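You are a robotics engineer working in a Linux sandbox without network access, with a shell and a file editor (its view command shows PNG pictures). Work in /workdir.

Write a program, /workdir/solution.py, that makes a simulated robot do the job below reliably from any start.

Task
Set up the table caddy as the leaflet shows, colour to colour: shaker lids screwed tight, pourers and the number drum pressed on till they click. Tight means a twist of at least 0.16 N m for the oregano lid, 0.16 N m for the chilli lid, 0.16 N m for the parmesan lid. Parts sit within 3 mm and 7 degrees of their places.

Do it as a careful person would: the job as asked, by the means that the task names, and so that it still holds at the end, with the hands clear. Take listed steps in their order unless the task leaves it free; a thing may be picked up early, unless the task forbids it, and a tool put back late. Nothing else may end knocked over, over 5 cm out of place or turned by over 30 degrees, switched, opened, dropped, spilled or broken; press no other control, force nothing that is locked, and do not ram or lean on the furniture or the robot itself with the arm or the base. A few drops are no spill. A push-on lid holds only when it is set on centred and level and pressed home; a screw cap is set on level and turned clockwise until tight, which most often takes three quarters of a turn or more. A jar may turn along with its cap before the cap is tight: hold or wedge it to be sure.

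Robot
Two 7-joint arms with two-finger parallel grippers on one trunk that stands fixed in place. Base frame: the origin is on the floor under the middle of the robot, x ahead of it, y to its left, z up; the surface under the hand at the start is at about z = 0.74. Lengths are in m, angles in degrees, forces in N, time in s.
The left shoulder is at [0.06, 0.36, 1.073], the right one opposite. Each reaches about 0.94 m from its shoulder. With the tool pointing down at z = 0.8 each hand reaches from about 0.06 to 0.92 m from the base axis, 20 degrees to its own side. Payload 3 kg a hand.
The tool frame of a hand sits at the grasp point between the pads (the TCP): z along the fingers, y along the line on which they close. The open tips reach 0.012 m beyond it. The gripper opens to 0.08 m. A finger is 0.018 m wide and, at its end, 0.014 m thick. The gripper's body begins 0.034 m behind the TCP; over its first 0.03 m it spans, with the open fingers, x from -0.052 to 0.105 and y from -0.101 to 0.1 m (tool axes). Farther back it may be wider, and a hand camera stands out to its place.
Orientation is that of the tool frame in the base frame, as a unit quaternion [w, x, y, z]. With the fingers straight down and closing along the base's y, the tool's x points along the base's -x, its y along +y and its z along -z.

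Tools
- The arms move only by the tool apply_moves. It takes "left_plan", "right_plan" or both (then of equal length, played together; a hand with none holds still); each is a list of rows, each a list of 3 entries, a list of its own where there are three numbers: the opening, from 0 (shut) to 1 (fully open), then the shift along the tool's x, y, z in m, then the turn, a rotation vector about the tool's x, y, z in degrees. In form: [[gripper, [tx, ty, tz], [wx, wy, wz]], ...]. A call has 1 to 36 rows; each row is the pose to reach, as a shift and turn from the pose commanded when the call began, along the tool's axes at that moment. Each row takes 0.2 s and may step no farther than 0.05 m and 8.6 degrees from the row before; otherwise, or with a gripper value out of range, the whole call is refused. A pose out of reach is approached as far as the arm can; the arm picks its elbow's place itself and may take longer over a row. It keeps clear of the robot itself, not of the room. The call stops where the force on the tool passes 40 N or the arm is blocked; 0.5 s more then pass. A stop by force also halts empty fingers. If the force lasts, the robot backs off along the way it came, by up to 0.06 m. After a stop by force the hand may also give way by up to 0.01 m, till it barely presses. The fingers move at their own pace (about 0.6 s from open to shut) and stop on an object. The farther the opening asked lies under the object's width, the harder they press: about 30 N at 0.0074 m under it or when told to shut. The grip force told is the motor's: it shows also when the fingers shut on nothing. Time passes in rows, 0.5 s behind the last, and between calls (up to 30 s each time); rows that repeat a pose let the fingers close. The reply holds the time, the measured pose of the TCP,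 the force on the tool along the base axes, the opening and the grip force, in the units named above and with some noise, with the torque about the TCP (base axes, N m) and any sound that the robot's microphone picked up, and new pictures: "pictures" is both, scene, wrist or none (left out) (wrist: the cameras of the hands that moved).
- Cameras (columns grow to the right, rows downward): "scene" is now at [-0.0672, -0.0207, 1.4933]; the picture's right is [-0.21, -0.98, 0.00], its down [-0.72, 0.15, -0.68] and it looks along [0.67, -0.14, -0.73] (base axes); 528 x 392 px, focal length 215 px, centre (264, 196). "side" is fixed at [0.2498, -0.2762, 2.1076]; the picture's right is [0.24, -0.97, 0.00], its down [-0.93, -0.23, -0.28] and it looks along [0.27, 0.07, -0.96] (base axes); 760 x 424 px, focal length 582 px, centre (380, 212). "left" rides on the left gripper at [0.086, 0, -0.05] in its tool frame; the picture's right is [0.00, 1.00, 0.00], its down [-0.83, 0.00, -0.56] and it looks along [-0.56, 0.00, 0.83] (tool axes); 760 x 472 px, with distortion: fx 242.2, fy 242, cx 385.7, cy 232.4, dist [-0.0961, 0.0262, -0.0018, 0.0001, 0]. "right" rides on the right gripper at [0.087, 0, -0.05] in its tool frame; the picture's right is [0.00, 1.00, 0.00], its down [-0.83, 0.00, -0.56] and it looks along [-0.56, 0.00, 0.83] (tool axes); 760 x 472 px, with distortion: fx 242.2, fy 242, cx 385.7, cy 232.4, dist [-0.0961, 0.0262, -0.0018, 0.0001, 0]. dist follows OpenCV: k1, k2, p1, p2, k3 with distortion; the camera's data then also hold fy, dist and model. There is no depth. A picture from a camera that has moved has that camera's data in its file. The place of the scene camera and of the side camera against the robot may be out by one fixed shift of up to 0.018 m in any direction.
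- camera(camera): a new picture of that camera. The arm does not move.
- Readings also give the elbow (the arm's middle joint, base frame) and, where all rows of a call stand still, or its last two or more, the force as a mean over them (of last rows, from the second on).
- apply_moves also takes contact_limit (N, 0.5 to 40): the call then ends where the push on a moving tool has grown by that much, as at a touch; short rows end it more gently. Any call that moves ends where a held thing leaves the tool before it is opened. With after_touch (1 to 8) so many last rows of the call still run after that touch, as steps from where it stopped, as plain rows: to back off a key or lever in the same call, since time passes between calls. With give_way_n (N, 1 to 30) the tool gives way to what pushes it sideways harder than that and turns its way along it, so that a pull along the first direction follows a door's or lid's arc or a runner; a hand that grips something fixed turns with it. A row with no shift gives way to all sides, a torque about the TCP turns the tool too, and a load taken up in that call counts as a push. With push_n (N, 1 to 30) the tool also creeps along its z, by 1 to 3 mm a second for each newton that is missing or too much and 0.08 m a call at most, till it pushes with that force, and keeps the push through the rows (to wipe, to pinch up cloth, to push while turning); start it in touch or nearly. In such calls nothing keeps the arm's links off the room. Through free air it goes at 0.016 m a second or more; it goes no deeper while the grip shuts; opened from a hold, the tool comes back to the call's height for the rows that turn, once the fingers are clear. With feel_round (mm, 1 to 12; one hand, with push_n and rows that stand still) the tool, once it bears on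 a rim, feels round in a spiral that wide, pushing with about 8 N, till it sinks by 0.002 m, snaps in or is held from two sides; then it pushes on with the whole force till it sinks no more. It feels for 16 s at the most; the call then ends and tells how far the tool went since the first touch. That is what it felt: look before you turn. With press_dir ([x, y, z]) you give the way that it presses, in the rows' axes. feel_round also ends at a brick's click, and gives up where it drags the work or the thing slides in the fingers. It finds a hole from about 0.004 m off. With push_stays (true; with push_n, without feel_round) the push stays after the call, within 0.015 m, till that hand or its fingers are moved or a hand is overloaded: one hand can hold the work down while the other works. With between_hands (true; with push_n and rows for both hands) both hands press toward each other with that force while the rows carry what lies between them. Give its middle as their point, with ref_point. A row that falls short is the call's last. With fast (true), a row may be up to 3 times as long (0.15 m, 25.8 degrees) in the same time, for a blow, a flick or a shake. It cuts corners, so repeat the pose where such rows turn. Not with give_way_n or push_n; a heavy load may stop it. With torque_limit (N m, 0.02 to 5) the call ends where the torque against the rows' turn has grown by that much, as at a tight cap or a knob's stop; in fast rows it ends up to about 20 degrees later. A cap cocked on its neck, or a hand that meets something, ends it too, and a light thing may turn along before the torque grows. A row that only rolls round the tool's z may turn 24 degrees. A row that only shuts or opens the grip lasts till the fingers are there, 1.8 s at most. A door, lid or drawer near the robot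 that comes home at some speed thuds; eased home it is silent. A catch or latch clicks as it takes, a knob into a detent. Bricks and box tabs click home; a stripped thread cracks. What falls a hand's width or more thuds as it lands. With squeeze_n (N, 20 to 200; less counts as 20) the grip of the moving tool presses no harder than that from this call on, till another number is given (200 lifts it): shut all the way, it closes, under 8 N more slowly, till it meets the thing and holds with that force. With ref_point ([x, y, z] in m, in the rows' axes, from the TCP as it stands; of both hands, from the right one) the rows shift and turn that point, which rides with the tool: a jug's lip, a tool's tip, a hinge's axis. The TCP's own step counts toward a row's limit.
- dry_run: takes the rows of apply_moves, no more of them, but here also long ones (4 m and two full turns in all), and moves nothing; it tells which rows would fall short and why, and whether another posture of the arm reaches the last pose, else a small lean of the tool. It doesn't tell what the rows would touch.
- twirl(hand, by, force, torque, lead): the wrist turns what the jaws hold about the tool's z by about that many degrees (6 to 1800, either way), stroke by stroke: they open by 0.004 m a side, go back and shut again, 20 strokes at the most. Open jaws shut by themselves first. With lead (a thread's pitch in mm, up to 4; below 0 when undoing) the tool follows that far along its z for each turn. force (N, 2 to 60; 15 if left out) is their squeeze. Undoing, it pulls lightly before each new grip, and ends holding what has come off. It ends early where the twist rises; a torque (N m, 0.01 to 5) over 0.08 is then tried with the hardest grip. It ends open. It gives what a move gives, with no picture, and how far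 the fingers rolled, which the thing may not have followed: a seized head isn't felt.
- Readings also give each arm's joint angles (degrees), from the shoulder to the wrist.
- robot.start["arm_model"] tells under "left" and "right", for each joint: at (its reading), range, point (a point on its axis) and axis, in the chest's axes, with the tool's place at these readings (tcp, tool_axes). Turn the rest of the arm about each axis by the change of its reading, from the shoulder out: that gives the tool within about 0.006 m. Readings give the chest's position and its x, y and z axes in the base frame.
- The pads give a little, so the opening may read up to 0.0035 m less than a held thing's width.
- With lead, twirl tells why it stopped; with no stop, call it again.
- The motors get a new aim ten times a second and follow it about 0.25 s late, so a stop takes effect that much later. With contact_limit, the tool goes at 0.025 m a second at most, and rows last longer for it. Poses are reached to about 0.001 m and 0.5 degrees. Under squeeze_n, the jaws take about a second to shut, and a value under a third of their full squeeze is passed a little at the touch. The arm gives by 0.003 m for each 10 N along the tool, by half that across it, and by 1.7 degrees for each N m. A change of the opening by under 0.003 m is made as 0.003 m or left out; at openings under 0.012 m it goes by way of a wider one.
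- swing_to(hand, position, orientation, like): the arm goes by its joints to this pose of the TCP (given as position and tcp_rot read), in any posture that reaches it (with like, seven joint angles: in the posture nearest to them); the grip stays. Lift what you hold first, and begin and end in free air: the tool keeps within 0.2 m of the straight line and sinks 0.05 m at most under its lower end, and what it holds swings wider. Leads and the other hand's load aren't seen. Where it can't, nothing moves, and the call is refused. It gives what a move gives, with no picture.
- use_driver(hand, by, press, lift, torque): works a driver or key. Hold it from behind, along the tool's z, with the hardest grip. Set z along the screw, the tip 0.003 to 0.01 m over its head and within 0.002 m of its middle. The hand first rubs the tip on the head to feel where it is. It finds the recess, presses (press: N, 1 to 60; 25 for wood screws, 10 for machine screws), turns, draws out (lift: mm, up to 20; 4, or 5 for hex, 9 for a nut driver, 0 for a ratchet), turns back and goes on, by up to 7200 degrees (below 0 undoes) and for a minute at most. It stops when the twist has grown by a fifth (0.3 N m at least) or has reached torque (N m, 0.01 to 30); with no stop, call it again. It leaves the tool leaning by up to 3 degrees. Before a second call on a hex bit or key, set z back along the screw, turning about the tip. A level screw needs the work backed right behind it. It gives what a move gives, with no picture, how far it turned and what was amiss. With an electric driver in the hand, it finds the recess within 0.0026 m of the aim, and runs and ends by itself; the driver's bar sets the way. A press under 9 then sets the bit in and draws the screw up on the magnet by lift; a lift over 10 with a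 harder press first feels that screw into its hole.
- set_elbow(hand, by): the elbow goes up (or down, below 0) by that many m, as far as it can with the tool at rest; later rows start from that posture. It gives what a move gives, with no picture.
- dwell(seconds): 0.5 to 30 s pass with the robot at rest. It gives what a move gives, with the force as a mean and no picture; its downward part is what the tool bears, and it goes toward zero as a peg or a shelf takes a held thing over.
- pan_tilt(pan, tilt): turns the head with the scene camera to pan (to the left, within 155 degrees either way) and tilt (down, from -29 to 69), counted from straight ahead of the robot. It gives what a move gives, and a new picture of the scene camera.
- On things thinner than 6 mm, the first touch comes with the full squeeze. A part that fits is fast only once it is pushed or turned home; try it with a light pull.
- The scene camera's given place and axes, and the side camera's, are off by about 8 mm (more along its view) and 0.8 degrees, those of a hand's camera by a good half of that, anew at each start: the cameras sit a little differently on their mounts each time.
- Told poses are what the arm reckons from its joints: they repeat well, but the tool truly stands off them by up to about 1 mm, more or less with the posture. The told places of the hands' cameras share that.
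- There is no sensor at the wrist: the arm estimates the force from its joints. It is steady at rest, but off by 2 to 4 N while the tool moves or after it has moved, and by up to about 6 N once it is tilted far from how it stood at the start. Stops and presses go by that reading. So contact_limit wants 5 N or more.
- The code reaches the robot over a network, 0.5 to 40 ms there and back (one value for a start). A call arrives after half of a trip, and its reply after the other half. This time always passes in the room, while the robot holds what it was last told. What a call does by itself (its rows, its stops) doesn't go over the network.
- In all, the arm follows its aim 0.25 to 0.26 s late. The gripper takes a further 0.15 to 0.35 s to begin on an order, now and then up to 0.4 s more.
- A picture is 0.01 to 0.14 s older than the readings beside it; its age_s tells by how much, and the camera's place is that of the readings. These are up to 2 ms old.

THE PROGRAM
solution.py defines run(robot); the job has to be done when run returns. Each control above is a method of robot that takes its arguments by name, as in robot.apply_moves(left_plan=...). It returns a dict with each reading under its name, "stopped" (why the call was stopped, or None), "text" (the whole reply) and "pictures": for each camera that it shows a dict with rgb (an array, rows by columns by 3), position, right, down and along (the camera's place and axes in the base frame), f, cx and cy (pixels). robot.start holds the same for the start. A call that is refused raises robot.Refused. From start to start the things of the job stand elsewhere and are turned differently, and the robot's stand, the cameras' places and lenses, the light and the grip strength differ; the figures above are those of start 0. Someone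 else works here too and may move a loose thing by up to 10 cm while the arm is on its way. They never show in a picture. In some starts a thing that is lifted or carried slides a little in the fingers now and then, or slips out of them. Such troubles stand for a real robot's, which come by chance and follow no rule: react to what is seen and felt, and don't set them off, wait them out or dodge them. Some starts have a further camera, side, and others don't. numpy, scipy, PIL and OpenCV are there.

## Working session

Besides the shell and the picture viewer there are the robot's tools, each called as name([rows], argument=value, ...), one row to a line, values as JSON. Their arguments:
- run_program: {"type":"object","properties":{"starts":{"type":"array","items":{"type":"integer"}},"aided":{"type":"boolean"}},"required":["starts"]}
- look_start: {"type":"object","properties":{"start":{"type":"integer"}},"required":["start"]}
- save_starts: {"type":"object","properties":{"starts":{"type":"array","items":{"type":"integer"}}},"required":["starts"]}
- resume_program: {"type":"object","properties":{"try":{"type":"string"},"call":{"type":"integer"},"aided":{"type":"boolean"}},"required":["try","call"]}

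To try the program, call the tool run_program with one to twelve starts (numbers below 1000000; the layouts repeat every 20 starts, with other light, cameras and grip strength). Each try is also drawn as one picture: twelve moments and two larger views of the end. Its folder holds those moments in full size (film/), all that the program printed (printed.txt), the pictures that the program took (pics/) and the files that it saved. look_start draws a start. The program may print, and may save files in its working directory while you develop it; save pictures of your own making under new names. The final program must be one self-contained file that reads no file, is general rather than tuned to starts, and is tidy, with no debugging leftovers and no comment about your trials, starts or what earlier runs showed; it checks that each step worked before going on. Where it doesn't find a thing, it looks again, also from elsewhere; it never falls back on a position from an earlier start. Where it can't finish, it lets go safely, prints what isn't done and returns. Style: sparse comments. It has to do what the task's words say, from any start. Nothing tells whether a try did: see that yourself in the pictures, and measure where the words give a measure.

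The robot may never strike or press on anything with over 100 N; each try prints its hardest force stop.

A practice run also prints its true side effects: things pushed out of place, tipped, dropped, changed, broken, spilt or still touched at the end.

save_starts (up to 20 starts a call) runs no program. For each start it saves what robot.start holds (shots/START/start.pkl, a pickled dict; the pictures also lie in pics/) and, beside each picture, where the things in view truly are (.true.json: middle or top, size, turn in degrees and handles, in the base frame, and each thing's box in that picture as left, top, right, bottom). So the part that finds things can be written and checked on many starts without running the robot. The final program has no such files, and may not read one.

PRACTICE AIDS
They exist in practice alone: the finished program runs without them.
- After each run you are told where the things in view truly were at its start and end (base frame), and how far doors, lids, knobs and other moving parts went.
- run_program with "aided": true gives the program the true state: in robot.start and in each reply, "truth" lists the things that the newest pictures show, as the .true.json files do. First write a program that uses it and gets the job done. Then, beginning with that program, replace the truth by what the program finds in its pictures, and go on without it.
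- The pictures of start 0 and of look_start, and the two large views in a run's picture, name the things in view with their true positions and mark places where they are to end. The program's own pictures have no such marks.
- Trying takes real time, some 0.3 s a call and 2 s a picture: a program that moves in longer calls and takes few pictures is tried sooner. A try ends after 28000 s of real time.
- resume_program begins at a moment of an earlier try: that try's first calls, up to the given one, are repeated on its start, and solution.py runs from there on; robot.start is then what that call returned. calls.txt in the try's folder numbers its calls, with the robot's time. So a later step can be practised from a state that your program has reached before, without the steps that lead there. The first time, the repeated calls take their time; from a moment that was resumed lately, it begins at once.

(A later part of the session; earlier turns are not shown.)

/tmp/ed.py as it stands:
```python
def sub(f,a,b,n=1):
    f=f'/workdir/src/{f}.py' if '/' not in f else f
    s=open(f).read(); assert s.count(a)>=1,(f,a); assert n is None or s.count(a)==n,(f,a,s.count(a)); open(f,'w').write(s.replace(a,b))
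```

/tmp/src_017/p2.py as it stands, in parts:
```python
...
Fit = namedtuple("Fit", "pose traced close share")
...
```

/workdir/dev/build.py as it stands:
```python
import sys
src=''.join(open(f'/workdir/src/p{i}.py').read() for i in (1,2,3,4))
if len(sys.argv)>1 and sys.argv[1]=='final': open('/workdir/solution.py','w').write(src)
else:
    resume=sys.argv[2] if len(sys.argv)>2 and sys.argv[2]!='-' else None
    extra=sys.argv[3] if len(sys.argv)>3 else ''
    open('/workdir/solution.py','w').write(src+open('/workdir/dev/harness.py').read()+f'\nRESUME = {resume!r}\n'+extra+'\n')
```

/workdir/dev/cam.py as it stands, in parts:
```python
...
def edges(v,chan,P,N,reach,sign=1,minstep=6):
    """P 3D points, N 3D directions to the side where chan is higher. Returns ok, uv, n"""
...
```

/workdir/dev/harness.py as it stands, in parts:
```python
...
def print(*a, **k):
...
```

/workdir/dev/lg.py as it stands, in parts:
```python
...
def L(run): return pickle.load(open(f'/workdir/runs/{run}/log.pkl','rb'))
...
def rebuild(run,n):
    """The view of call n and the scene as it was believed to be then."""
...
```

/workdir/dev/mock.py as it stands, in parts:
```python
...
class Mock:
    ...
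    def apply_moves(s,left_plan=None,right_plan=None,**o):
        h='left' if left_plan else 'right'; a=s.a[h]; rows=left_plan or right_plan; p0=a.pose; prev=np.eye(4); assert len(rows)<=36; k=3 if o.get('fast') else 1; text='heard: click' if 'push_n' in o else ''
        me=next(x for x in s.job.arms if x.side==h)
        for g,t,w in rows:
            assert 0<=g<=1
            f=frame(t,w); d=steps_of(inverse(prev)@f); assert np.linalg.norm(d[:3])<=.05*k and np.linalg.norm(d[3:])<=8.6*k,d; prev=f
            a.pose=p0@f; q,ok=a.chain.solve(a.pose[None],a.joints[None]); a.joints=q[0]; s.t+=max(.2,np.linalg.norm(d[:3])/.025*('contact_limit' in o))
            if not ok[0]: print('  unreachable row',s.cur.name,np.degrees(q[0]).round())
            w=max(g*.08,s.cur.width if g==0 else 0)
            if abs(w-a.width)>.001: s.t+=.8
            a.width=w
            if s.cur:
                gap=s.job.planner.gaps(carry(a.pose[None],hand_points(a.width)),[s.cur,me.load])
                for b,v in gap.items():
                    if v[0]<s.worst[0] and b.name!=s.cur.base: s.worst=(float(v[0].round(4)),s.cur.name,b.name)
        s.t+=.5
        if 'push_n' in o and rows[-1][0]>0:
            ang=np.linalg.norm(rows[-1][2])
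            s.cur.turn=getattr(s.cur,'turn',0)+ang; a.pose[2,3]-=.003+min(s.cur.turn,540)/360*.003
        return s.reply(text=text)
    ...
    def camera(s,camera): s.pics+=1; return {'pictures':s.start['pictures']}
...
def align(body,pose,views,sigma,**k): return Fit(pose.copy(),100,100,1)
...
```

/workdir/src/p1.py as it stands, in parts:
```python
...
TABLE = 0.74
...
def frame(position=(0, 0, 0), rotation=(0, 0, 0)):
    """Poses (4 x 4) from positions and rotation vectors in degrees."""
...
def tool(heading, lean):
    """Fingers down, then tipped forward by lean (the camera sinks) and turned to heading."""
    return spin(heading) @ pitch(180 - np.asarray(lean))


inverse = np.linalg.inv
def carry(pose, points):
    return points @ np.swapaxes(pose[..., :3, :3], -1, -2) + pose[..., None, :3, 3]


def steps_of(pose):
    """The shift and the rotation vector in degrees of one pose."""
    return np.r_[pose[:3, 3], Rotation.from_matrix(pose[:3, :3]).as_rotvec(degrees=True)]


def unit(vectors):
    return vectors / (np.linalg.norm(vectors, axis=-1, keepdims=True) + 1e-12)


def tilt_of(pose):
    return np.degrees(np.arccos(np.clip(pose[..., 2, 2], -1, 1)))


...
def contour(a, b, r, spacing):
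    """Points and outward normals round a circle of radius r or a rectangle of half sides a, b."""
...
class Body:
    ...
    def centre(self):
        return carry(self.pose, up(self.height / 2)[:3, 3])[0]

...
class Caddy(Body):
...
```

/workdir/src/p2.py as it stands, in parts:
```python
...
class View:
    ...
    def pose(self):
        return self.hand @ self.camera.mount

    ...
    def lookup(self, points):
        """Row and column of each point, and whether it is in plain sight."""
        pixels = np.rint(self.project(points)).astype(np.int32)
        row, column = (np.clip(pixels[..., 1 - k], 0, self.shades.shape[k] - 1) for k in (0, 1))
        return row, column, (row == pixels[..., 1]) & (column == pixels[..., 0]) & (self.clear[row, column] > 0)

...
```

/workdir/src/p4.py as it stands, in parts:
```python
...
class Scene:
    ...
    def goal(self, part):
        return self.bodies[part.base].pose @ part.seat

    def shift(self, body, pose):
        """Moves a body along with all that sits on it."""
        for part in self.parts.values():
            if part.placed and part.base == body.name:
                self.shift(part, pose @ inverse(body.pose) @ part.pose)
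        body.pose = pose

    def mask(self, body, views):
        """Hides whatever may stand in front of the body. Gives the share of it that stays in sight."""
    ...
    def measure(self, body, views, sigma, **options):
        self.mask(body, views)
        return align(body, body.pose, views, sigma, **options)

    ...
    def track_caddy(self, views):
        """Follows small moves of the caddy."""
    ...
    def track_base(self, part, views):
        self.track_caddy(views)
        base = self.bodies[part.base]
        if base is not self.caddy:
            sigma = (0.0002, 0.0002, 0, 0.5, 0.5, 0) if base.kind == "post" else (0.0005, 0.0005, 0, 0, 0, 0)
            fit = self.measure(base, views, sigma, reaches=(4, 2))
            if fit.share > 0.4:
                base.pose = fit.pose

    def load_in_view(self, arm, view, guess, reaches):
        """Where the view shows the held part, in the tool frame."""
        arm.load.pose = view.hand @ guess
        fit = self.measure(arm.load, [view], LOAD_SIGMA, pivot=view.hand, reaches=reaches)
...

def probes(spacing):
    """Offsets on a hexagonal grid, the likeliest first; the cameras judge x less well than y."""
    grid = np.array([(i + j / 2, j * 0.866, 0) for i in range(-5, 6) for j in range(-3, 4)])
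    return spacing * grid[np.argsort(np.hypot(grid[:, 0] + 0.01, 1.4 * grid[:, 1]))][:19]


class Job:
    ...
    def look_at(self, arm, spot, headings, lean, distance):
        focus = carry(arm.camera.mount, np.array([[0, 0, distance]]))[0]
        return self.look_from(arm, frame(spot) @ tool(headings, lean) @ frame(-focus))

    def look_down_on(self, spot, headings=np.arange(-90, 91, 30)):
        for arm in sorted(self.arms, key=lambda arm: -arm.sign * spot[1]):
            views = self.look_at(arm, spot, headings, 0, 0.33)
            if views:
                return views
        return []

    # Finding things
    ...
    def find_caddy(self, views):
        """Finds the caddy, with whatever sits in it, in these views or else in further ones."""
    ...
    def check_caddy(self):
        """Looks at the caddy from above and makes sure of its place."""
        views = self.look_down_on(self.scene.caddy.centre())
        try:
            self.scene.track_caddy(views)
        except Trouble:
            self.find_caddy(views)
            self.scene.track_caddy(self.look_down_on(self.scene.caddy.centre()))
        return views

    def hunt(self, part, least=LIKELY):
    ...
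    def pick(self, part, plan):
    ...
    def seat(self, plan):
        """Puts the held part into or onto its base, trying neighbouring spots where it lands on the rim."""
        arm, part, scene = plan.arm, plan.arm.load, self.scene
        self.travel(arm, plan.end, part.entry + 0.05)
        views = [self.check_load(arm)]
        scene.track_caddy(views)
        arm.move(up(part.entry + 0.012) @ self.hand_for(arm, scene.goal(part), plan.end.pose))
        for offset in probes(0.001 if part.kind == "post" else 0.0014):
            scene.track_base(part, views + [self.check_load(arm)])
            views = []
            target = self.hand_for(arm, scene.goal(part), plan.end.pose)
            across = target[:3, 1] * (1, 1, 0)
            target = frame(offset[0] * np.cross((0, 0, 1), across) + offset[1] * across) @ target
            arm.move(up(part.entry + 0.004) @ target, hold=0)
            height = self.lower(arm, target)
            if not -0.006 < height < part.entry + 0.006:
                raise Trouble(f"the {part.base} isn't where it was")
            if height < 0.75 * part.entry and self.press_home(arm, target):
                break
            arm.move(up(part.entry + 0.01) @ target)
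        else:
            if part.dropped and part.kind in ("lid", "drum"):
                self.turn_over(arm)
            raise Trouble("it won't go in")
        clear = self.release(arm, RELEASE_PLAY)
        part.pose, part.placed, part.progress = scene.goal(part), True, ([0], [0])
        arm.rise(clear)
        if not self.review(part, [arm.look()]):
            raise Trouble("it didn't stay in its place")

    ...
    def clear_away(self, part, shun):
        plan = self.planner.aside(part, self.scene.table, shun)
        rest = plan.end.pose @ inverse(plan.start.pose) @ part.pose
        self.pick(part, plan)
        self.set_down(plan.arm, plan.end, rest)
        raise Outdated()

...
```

View /workdir/v/a.png

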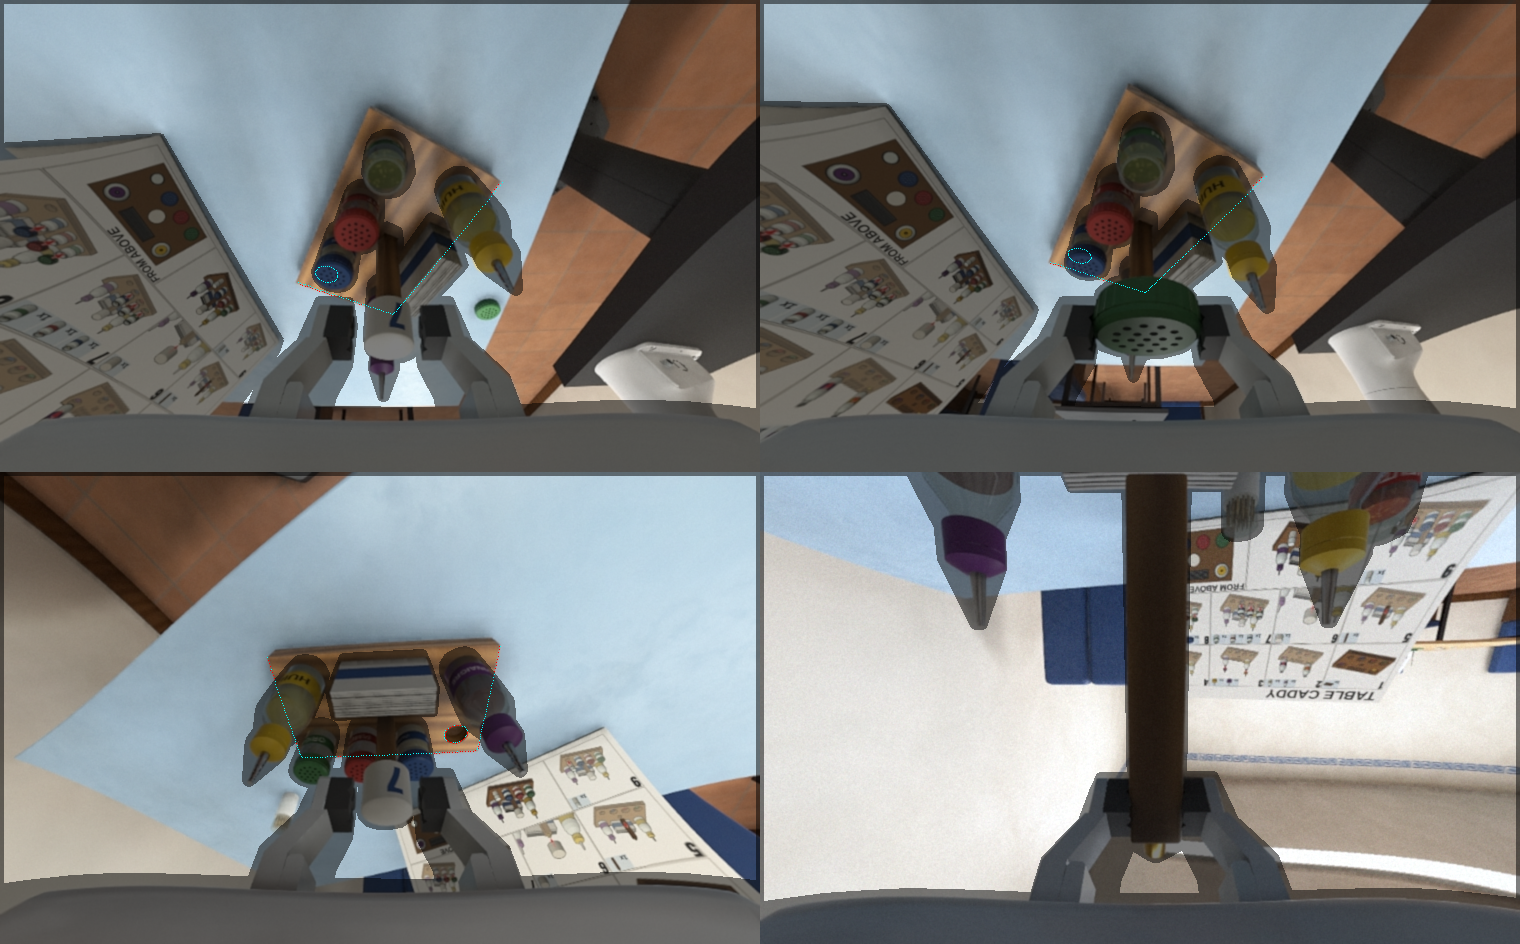

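```bash
cd /workdir && grep "=====\|caddy \|survey" runs/026_start40/dev.txt | cut -c1-120 | head -32; cat > /tmp/t9.py <<'E'
exec(open('/workdir/dev/lg.py').read())
old=Caddy.outline; MODE=[0]
def outline(self,eye):
    yield from old(self,eye)
    if MODE[0]:
        rim, normals = contour(self.key.a, self.key.b, 0, 0.004)
        near = (unit(eye - rim) * normals).sum(1) > 0.25
        yield "wood", rim[near]+(0,0,MODE[0]*1e-3), np.cross((0, 0, 1), normals[near]), normals[near]
Caddy.outline=outline
rng=np.random.default_rng(0); res={}
for run in sorted(os.listdir('/workdir/runs')):
    if run[:3] not in ('026','023','027'): continue
    last=None
    for k in L(run)['looks']:
        ph=k['phase'].split()[0] if k['phase'] else ''
        if ph not in ('scre2','seat') or len(k['placed'])<5 or k['phase']==last: continue
        last=k['phase']; t=k['truth']['table caddy']
        if k['n']-t.get('n',0)>1: continue
        v,sc,_=rebuild(run,k['n']); true=frame((*t['centre'][:2],TABLE),(0,0,steps_of(sc.caddy.pose)[5]))
        base={n:b.pose for n,b in sc.bodies.items()}; row=[]
        for amp in (0,.004):
            a=rng.uniform(0,7); start=frame((amp*np.cos(a),amp*np.sin(a),0))@base['table caddy']
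            for MODE[0] in (0,1):
                for n,b in sc.bodies.items(): b.pose=base[n]
                sc.shift(sc.caddy,start)
                try: sc.track_caddy([v]); e=np.linalg.norm((sc.caddy.pose-true)[:2,3])*1e3
                except Trouble: e=99
                row.append(e)
        res.setdefault(ph,[]).append(row)
for k,v in res.items():
    v=np.array(v); print(k,len(v),'lost',(v==99).sum(0)); print(np.percentile(v,(50,80,90,97),axis=0).round(1))
E
time python3 /tmp/t9.py
```

```text
[32 47s] survey taca [0.3 0.1 0. ]; le [ 4.   1.1 -0.5]; nabu [-1.5  2.   0.5]; orli [-0.5 -0.5  0. ]; chli [-0.9 -0.5  
[32 47s] ===== oil cruet
[45 83s]    caddy 1.00/309 moved [-0.4  0.6 -0.1] [-0.1  0.8 -0.1] tilt 0.0/0
[47 86s]    caddy 0.97/503 moved [-0.  -0.1 -0.2] [-0.1  0.7 -0.3] tilt 0.0/0
[52 91s] ===== vinegar cruet
[65 102s]    caddy 1.00/369 moved [ 0.1 -0.1  0. ] [-0.   0.6 -0.3] tilt 0.0/0
[67 104s]    caddy 0.80/634 moved [ 0.2 -0.2  0.1] [ 0.1  0.4 -0.2] tilt 0.0/0
[67 104s]    caddy 0.81/632 moved [ 0.2 -0.3  0.1] [ 0.2  0.3 -0.2] tilt 0.0/0
[71 107s]    caddy 0.91/324 moved [-0.4 -0.   0.2] [-0.2  0.3 -0. ] tilt 0.0/0
[75 110s]    caddy 0.92/323 moved [-0.  -0.1  0.2] [-0.2  0.2  0.2] tilt 0.0/0
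[80 115s] ===== oil pourer
[94 131s]    caddy 1.00/82 moved [ 0.2  0.1 -0.1] [0.  0.3 0.1] tilt 0.0/0
[96 132s]    caddy 0.96/209 moved [ 0.   0.4 -0.2] [ 0.1  0.7 -0. ] tilt 0.0/0
[102 140s] ===== vinegar pourer
[115 158s]    caddy 0.96/226 moved [ 0.4  0.2 -0.2] [ 0.4  0.9 -0.2] tilt 0.0/0
[117 159s]    caddy 0.95/448 moved [-0.1  0.1 -0.1] [ 0.3  1.  -0.3] tilt 0.0/0
[123 167s] ===== napkin bundle
[136 182s]    caddy 0.98/330 moved [-1.7 -0.3  0.1] [-1.4  0.7 -0.2] tilt 0.0/0
[138 184s]    caddy 0.91/624 moved [-0.2  0.5 -0.1] [-1.6  1.2 -0.3] tilt 0.0/0
[143 189s] ===== number post
[159 211s]    caddy 0.00/0 moved [0. 0. 0.] [-1.6  1.2 -0.3] tilt 0.0/0
[161 212s]    caddy 0.30/23 moved [-0.  -0.1  0.1] [-1.6  1.1 -0.3] tilt 0.0/0
[165 215s]    caddy 0.28/25 moved [-0.  -0.2  0.1] [-1.6  1.  -0.2] tilt 0.0/0
[169 218s]    caddy 0.36/25 moved [-0.  -0.2  0.1] [-1.6  1.  -0.2] tilt 0.0/0
[173 221s]    caddy 0.36/25 moved [-0.  -0.1  0. ] [-1.6  1.1 -0.3] tilt 0.0/0
[177 224s]    caddy 0.36/25 moved [-0.  -0.2  0.1] [-1.6  1.  -0.2] tilt 0.0/0
[181 227s]    caddy 0.24/25 moved [-0.  -0.1  0.1] [-1.6  1.1 -0.3] tilt 0.0/0
[185 230s]    caddy 0.00/26 moved [-0. -0.  0.] [-1.6  1.2 -0.3] tilt 0.0/0
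[189 233s]    caddy 0.36/25 moved [-0. -0.  0.] [-1.6  1.2 -0.3] tilt 0.0/0
[193 236s]    caddy 0.38/24 moved [ 0. -0.  0.] [-1.5  1.2 -0.3] tilt 0.0/0
[198 241s] ===== number drum
[214 263s]    caddy 1.00/268 moved [ 1.6 -0.6 -0.1] [ 0.1  0.6 -0.4] tilt 0.0/0
seat 161 lost [0 0 0 2]
[[0.6 0.6 0.9 0.9]
 [1.  1.  2.  2.4]
 [1.5 1.5 4.  4.2]
 [2.2 2.2 4.7 5.2]]
scre2 48 lost [0 0 1 3]
[[ 0.9  0.9  0.9  1.2]
 [ 1.4  1.6  2.7  5. ]
 [ 2.4  2.4  4.8  6.5]
 [ 3.2  4.   5.6 99. ]]
real	0m39.297s
user	0m37.821s
sys	0m1.372s
```

```bash
cd /workdir && cat > /tmp/t10.py <<'E'
exec(open('/workdir/dev/lg.py').read())
v,sc,k=rebuild('027_start56',821); sc.leaflet.pose=None; c=sc.caddy; yaw=steps_of(c.pose)[5]-90
for full in (0,1):
  if full: p=sc.parts['toothpick dispenser']; p.pose=sc.goal(p); p.placed=True
  for dist in (.33,.42):
    for lean in (0,-15,-30):
        out=[]
        for h in range(-90,91,30):
            focus=carry(v.camera.mount,np.array([[0,0,dist]]))[0]
            v.hand=frame(c.centre())@tool(h+yaw,lean)@frame(-focus); v.opening=.03
            sc.mask(c,[v]); pts=np.vstack([p[1] for p in c.outline(carry(inverse(c.pose),v.pose[:3,3])[0])]); 
            out.append(int(v.lookup(carry(c.pose,pts))[2].sum()))
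        print(full,dist,lean,out,'tcp z',v.hand[2,3].round(2))
E
python3 /tmp/t10.py
```

```text
0 0.33 0 [75, 62, 58, 79, 90, 8, 33] tcp z 0.97
0 0.33 -15 [119, 169, 89, 91, 48, 123, 82] tcp z 0.99
0 0.33 -30 [119, 112, 126, 126, 80, 112, 83] tcp z 0.99
0 0.42 0 [84, 69, 77, 67, 112, 16, 49] tcp z 1.04
0 0.42 -15 [105, 186, 100, 92, 91, 156, 88] tcp z 1.07
0 0.42 -30 [135, 125, 130, 133, 113, 123, 123] tcp z 1.08
1 0.33 0 [37, 15, 56, 30, 55, 8, 29] tcp z 0.97
1 0.33 -15 [84, 124, 42, 41, 34, 118, 72] tcp z 0.99
1 0.33 -30 [80, 70, 79, 77, 66, 64, 63] tcp z 0.99
1 0.42 0 [49, 21, 63, 26, 60, 16, 37] tcp z 1.04
1 0.42 -15 [70, 143, 53, 42, 53, 139, 60] tcp z 1.07
1 0.42 -30 [100, 90, 95, 89, 77, 80, 84] tcp z 1.08
```

```bash
cd /workdir && cat > /tmp/t11.py <<'E'
exec(open('/workdir/dev/lg.py').read())
rng=np.random.default_rng(0); res={}
for run in sorted(os.listdir('/workdir/runs')):
    if run[:3] not in ('026','023'): continue
    looks=L(run)['looks']; done=set()
    for i,k in enumerate(looks):
        ph=k['phase']
        if not ph.startswith('seat') or ph.split()[-1] not in ('lid','pourer') or ph in done or looks[i+1]['phase']!=ph: continue
        done.add(ph); v1,_,_=rebuild(run,k['n']); v2,sc,k2=rebuild(run,looks[i+1]['n']); b=sc.bodies[sc.parts[ph[5:]].base]
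        t=k2['truth'][b.name]; p0=b.pose.copy(); row=[]
        for amp in (0,.004):
            a=rng.uniform(0,7); b.pose=frame((amp*np.cos(a),amp*np.sin(a),0))@p0
            f=sc.measure(b,[v1,v2],(.0005,.0005,0,0,0,0),reaches=(4,2)); w=sc.measure(b,[v1,v2],(.004,.004,0,0,0,0),reaches=(12,7,4,2))
            e=lambda p: np.linalg.norm(p[:2,3]-t['centre'][:2])*1e3
            row+=[e(b.pose),f.share,e(f.pose),w.share,e(w.pose),w.traced]
        res.setdefault(b.kind,[]).append(row)
pickle.dump(res,open('/tmp/base.pkl','wb'))
for k,v in res.items():
    v=np.array(v); print(k,len(v)); print(np.percentile(v,(3,10,50,80,90,97),axis=0).round(2))
    for o in (0,6):
        for thr,gain in ((.35,.15),(.4,.2),(.45,.25)):
            use=(v[:,o+3]>thr)&(v[:,o+3]>v[:,o+1]+gain); e=np.where(use,v[:,o+4],np.where(v[:,o+1]>.4,v[:,o+2],v[:,o]))
            print(o,thr,gain,use.sum(),np.percentile(e,(50,80,90,97,100)).round(1))
E
time python3 /tmp/t11.py
```

```text
cruet 32
[[  0.17   0.     0.23   0.     0.49   0.     2.97   0.     2.99   0.     0.48   0.  ]
 [  0.3    0.06   0.44   0.57   0.64  38.4    3.32   0.     3.32   0.64   0.64  38.4 ]
 [  1.     0.24   0.88   0.74   0.87  57.5    4.29   0.04   4.29   0.74   0.88  57.5 ]
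 [  1.34   0.68   1.27   0.82   1.18  85.8    4.71   0.09   4.71   0.82   1.5   85.8 ]
 [  1.59   0.74   1.55   0.85   1.61  90.     4.98   0.13   4.98   0.84   2.06  90.  ]
 [  2.09   0.77   1.96   0.88   1.91 146.     5.33   0.16   5.33   0.88   5.33 146.  ]]
0 0.35 0.15 20 [0.9 1.2 1.6 1.9 2. ]
0 0.4 0.2 19 [0.9 1.2 1.6 1.9 2. ]
0 0.45 0.25 19 [0.9 1.2 1.6 1.9 2. ]
6 0.35 0.15 29 [0.9 1.5 2.1 5.3 5.6]
6 0.4 0.2 29 [0.9 1.5 2.1 5.3 5.6]
6 0.45 0.25 29 [0.9 1.5 2.1 5.3 5.6]
shaker 48
[[  0.19   0.06   0.16   0.31   0.12 165.41   2.59   0.02   2.58   0.3    0.14 165.41]
 [  0.3    0.15   0.3    0.41   0.23 169.4    2.96   0.04   2.95   0.41   0.25 169.4 ]
 [  0.88   0.51   0.73   0.54   0.65 181.5    3.88   0.09   3.87   0.54   0.7  181.5 ]
 [  1.39   0.61   1.2    0.62   1.06 186.     4.64   0.11   4.64   0.62   1.08 186.  ]
 [  1.56   0.64   1.46   0.68   1.42 188.     5.22   0.13   5.21   0.67   1.61 188.  ]
 [  2.24   0.69   2.18   0.71   1.87 189.     5.81   0.18   5.81   0.71   2.12 189.  ]]
0 0.35 0.15 9 [0.7 1.1 1.4 1.8 1.9]
0 0.4 0.2 8 [0.7 1.1 1.4 1.8 1.9]
0 0.45 0.25 2 [0.7 1.3 1.5 2.2 2.9]
6 0.35 0.15 45 [0.7 1.1 1.8 3.8 4.3]
6 0.4 0.2 44 [0.7 1.2 2.  4.2 4.5]
6 0.45 0.25 34 [0.8 3.2 4.2 4.7 6.4]
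real	0m24.420s
user	0m23.388s
sys	0m1.007s
```

```bash
cd /workdir && cat > /tmp/e6.py <<'E'
exec(open('/tmp/ed.py').read())
sub('p4','''            fit = self.measure(base, views, sigma, reaches=(4, 2))
            if fit.share > 0.4:
                base.pose = fit.pose
''','''            fit = self.measure(base, views, sigma, reaches=(4, 2))
            if fit.share < 0.4 and base.kind != "post":
                wide = self.measure(base, views, (0.004, 0.004, 0, 0, 0, 0), reaches=(12, 7, 4, 2))
                fit = wide if wide.share > fit.share + 0.15 and wide.traced > 30 else fit
            if fit.share > 0.37:
                base.pose = fit.pose
''')
sub('p4','''    def look_down_on(self, spot, headings=np.arange(-90, 91, 30)):
        for arm in sorted(self.arms, key=lambda arm: -arm.sign * spot[1]):
            views = self.look_at(arm, spot, headings, 0, 0.33)
            if views:
                return views
        return []
''','''    def look_down_on(self, spot, headings=np.arange(-90, 91, 30), lean=0, distance=0.33):
        for arm in sorted(self.arms, key=lambda arm: -arm.sign * spot[1]):
            views = self.look_at(arm, spot, headings, lean, distance)
            if views:
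                return views
        return []

    def look_over_caddy(self):
        """From straight above, the parts hide the least of its edges."""
        centre = self.scene.caddy.centre()
        return self.look_down_on(centre, np.arange(0, 360, 30), -30, 0.38) or self.look_down_on(centre)
''')
sub('p4','''        views = self.look_down_on(self.scene.caddy.centre())
        try:
            self.scene.track_caddy(views)
        except Trouble:
            self.find_caddy(views)
            self.scene.track_caddy(self.look_down_on(self.scene.caddy.centre()))
        return views
''','''        views = self.look_over_caddy()
        try:
            self.scene.track_caddy(views)
        except Trouble:
            self.find_caddy(views)
            views = self.look_over_caddy()
            self.scene.track_caddy(views)
        return views
''')
sub('p4','''def probes(spacing):
    """Offsets on a hexagonal grid, the likeliest first; the cameras judge x less well than y."""
    grid = np.array([(i + j / 2, j * 0.866, 0) for i in range(-5, 6) for j in range(-3, 4)])
    return spacing * grid[np.argsort(np.hypot(grid[:, 0] + 0.01, 1.4 * grid[:, 1]))][:19]
''','''def probes(part):
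    """Offsets on a hexagonal grid, the likeliest first; the cameras judge x less well than y."""
    spacing, count = (0.001, 33) if part.kind == "post" else (0.0014, 19)
    grid = np.array([(i + j / 2, j * 0.866, 0) for i in range(-5, 6) for j in range(-3, 4)])
    return spacing * grid[np.argsort(np.hypot(grid[:, 0] + 0.01, 1.4 * grid[:, 1]))][:count]
''')
sub('p4','''probes(0.001 if part.kind == "post" else 0.0014)''','probes(part)')
sub('p4','''            rest = plan.end.pose @ inverse(plan.start.pose) @ part.pose
            self.pick(part, plan)
            if not final:''','''            if final and part.base == scene.caddy.name and tilt_of(plan.end.pose) < 140:
                # Leaning so far, the hand won't see the caddy when it gets there.
                scene.track_caddy(self.look_at(plan.arm, scene.caddy.centre(), np.arange(-90, 91, 30), -10, 0.3))
            rest = plan.end.pose @ inverse(plan.start.pose) @ part.pose
            self.pick(part, plan)
            if not final:''')
E
python3 /tmp/e6.py; grep -n "def measure" -A4 src/p4.py; python3 - <<'E'
exec(open('/workdir/dev/lg.py').read())
v,sc,k=rebuild('027_start56',821)
try: sc.track_caddy([])
except Exception as e: print(repr(e))
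E
```

```text
64:    def measure(self, body, views, sigma, **options):
65-        self.mask(body, views)
66-        return align(body, body.pose, views, sigma, **options)
67-
68-    def calibrate(self, views):
ValueError('max() iterable argument is empty')
```

```bash
cd /workdir && cat > /tmp/e7.py <<'E'
exec(open('/tmp/ed.py').read())
sub('p4','''        self.mask(body, views)
        return align(body, body.pose, views, sigma, **options)
''','''        if not views:
            return Fit(body.pose, 0, 0, 0)
        self.mask(body, views)
        return align(body, body.pose, views, sigma, **options)
''')
E
python3 /tmp/e7.py; (python3 dev/mock.py 0 1 2 3 4 5 6 7 8 9 > /tmp/m1.txt 2>&1 &) ; timeout 570 python3 dev/mock.py 10 11 12 13 14 15 16 17 18 19 > /tmp/m2.txt 2>&1; sleep 5; cat /tmp/m1.txt /tmp/m2.txt | cut -c1-200
```

```text
0 missing [] 538s calls 353 pics 94 picks 14 worst (0.007199999876320362, 'chilli shaker', 'oregano shaker') cpu 9
1 missing [] 556s calls 372 pics 98 picks 15 worst (0.006300000008195639, 'chilli lid', 'oregano lid') cpu 10
2 missing [] 542s calls 362 pics 98 picks 15 worst (0.007199999876320362, 'chilli shaker', 'oregano shaker') cpu 11
3 missing [] 535s calls 356 pics 94 picks 14 worst (0.0024999999441206455, 'napkin bundle', 'vinegar pourer') cpu 9
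4 missing [] 541s calls 359 pics 94 picks 14 worst (0.00430000014603138, 'oil pourer', 'parmesan shaker') cpu 10
5 missing [] 532s calls 353 pics 94 picks 14 worst (0.00430000014603138, 'parmesan shaker', 'chilli shaker') cpu 11
6 missing [] 557s calls 367 pics 94 picks 14 worst (0.007199999876320362, 'chilli shaker', 'oregano shaker') cpu 9
7 missing [] 530s calls 353 pics 94 picks 14 worst (0.007300000172108412, 'chilli shaker', 'oregano shaker') cpu 11
8 missing [] 570s calls 379 pics 98 picks 15 worst (0.0, 'vinegar pourer', 'table caddy') cpu 11
9 missing [] 563s calls 374 pics 98 picks 15 worst (0.007300000172108412, 'chilli shaker', 'oregano shaker') cpu 9
10 missing [] 563s calls 375 pics 98 picks 15 worst (0.0024999999441206455, 'napkin bundle', 'vinegar pourer') cpu 10
  caddy moved [ -0.044   0.      0.     -0.      0.    -12.   ]
11 missing [] 607s calls 403 pics 103 picks 16 worst (0.00570000009611249, 'chilli lid', 'number drum') cpu 20
12 missing [] 553s calls 365 pics 94 picks 14 worst (0.0024999999441206455, 'parmesan shaker', 'chilli shaker') cpu 10
13 missing [] 559s calls 369 pics 98 picks 15 worst (0.007300000172108412, 'chilli shaker', 'oregano shaker') cpu 11
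14 missing [] 547s calls 362 pics 94 picks 14 worst (0.0044999998062849045, 'parmesan shaker', 'chilli shaker') cpu 9
15 missing [] 561s calls 370 pics 98 picks 15 worst (0.0044999998062849045, 'parmesan shaker', 'chilli shaker') cpu 11
  caddy moved [ -0.044  -0.     -0.     -0.     -0.    -24.   ]
16 missing [] 679s calls 458 pics 115 picks 19 worst (0.0024999999441206455, 'parmesan shaker', 'chilli shaker') cpu 28
17 missing [] 547s calls 362 pics 94 picks 14 worst (0.0024999999441206455, 'napkin bundle', 'vinegar pourer') cpu 9
18 missing [] 543s calls 359 pics 98 picks 15 worst (0.007199999876320362, 'chilli shaker', 'oregano shaker') cpu 11
19 missing [] 536s calls 354 pics 94 picks 14 worst (0.007199999876320362, 'chilli shaker', 'oregano shaker') cpu 9
```

```bash
cd /workdir && sed 's/if v\[0\]<s.worst\[0\] and b.name!=s.cur.base: s.worst=/if v[0]<.002 and b.name!=s.cur.base: print(s.calls,s.cur.name,b.name,v[0],a.width,a.pose[:3,3],np.degrees(np.arctan2(-a.pose[2,0],-a.pose[2,2])))\n                    if v[0]<s.worst[0] and b.name!=s.cur.base: s.worst=/' dev/mock.py > /tmp/mock2.py && python3 /tmp/mock2.py 8
```

```text
62 vinegar pourer table caddy 2.841033e-05 0.044 [ 0.548 -0.23   0.757] -24.999999999999982
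62 vinegar pourer table caddy 2.841033e-05 0.044 [ 0.548 -0.23   0.757] -24.999999999999982
8 missing [] 570s calls 379 pics 98 picks 15 worst (0.0, 'vinegar pourer', 'table caddy') cpu 11
```

```bash
cd /workdir && python3 dev/build.py dev -
```

```text
(no output)
```

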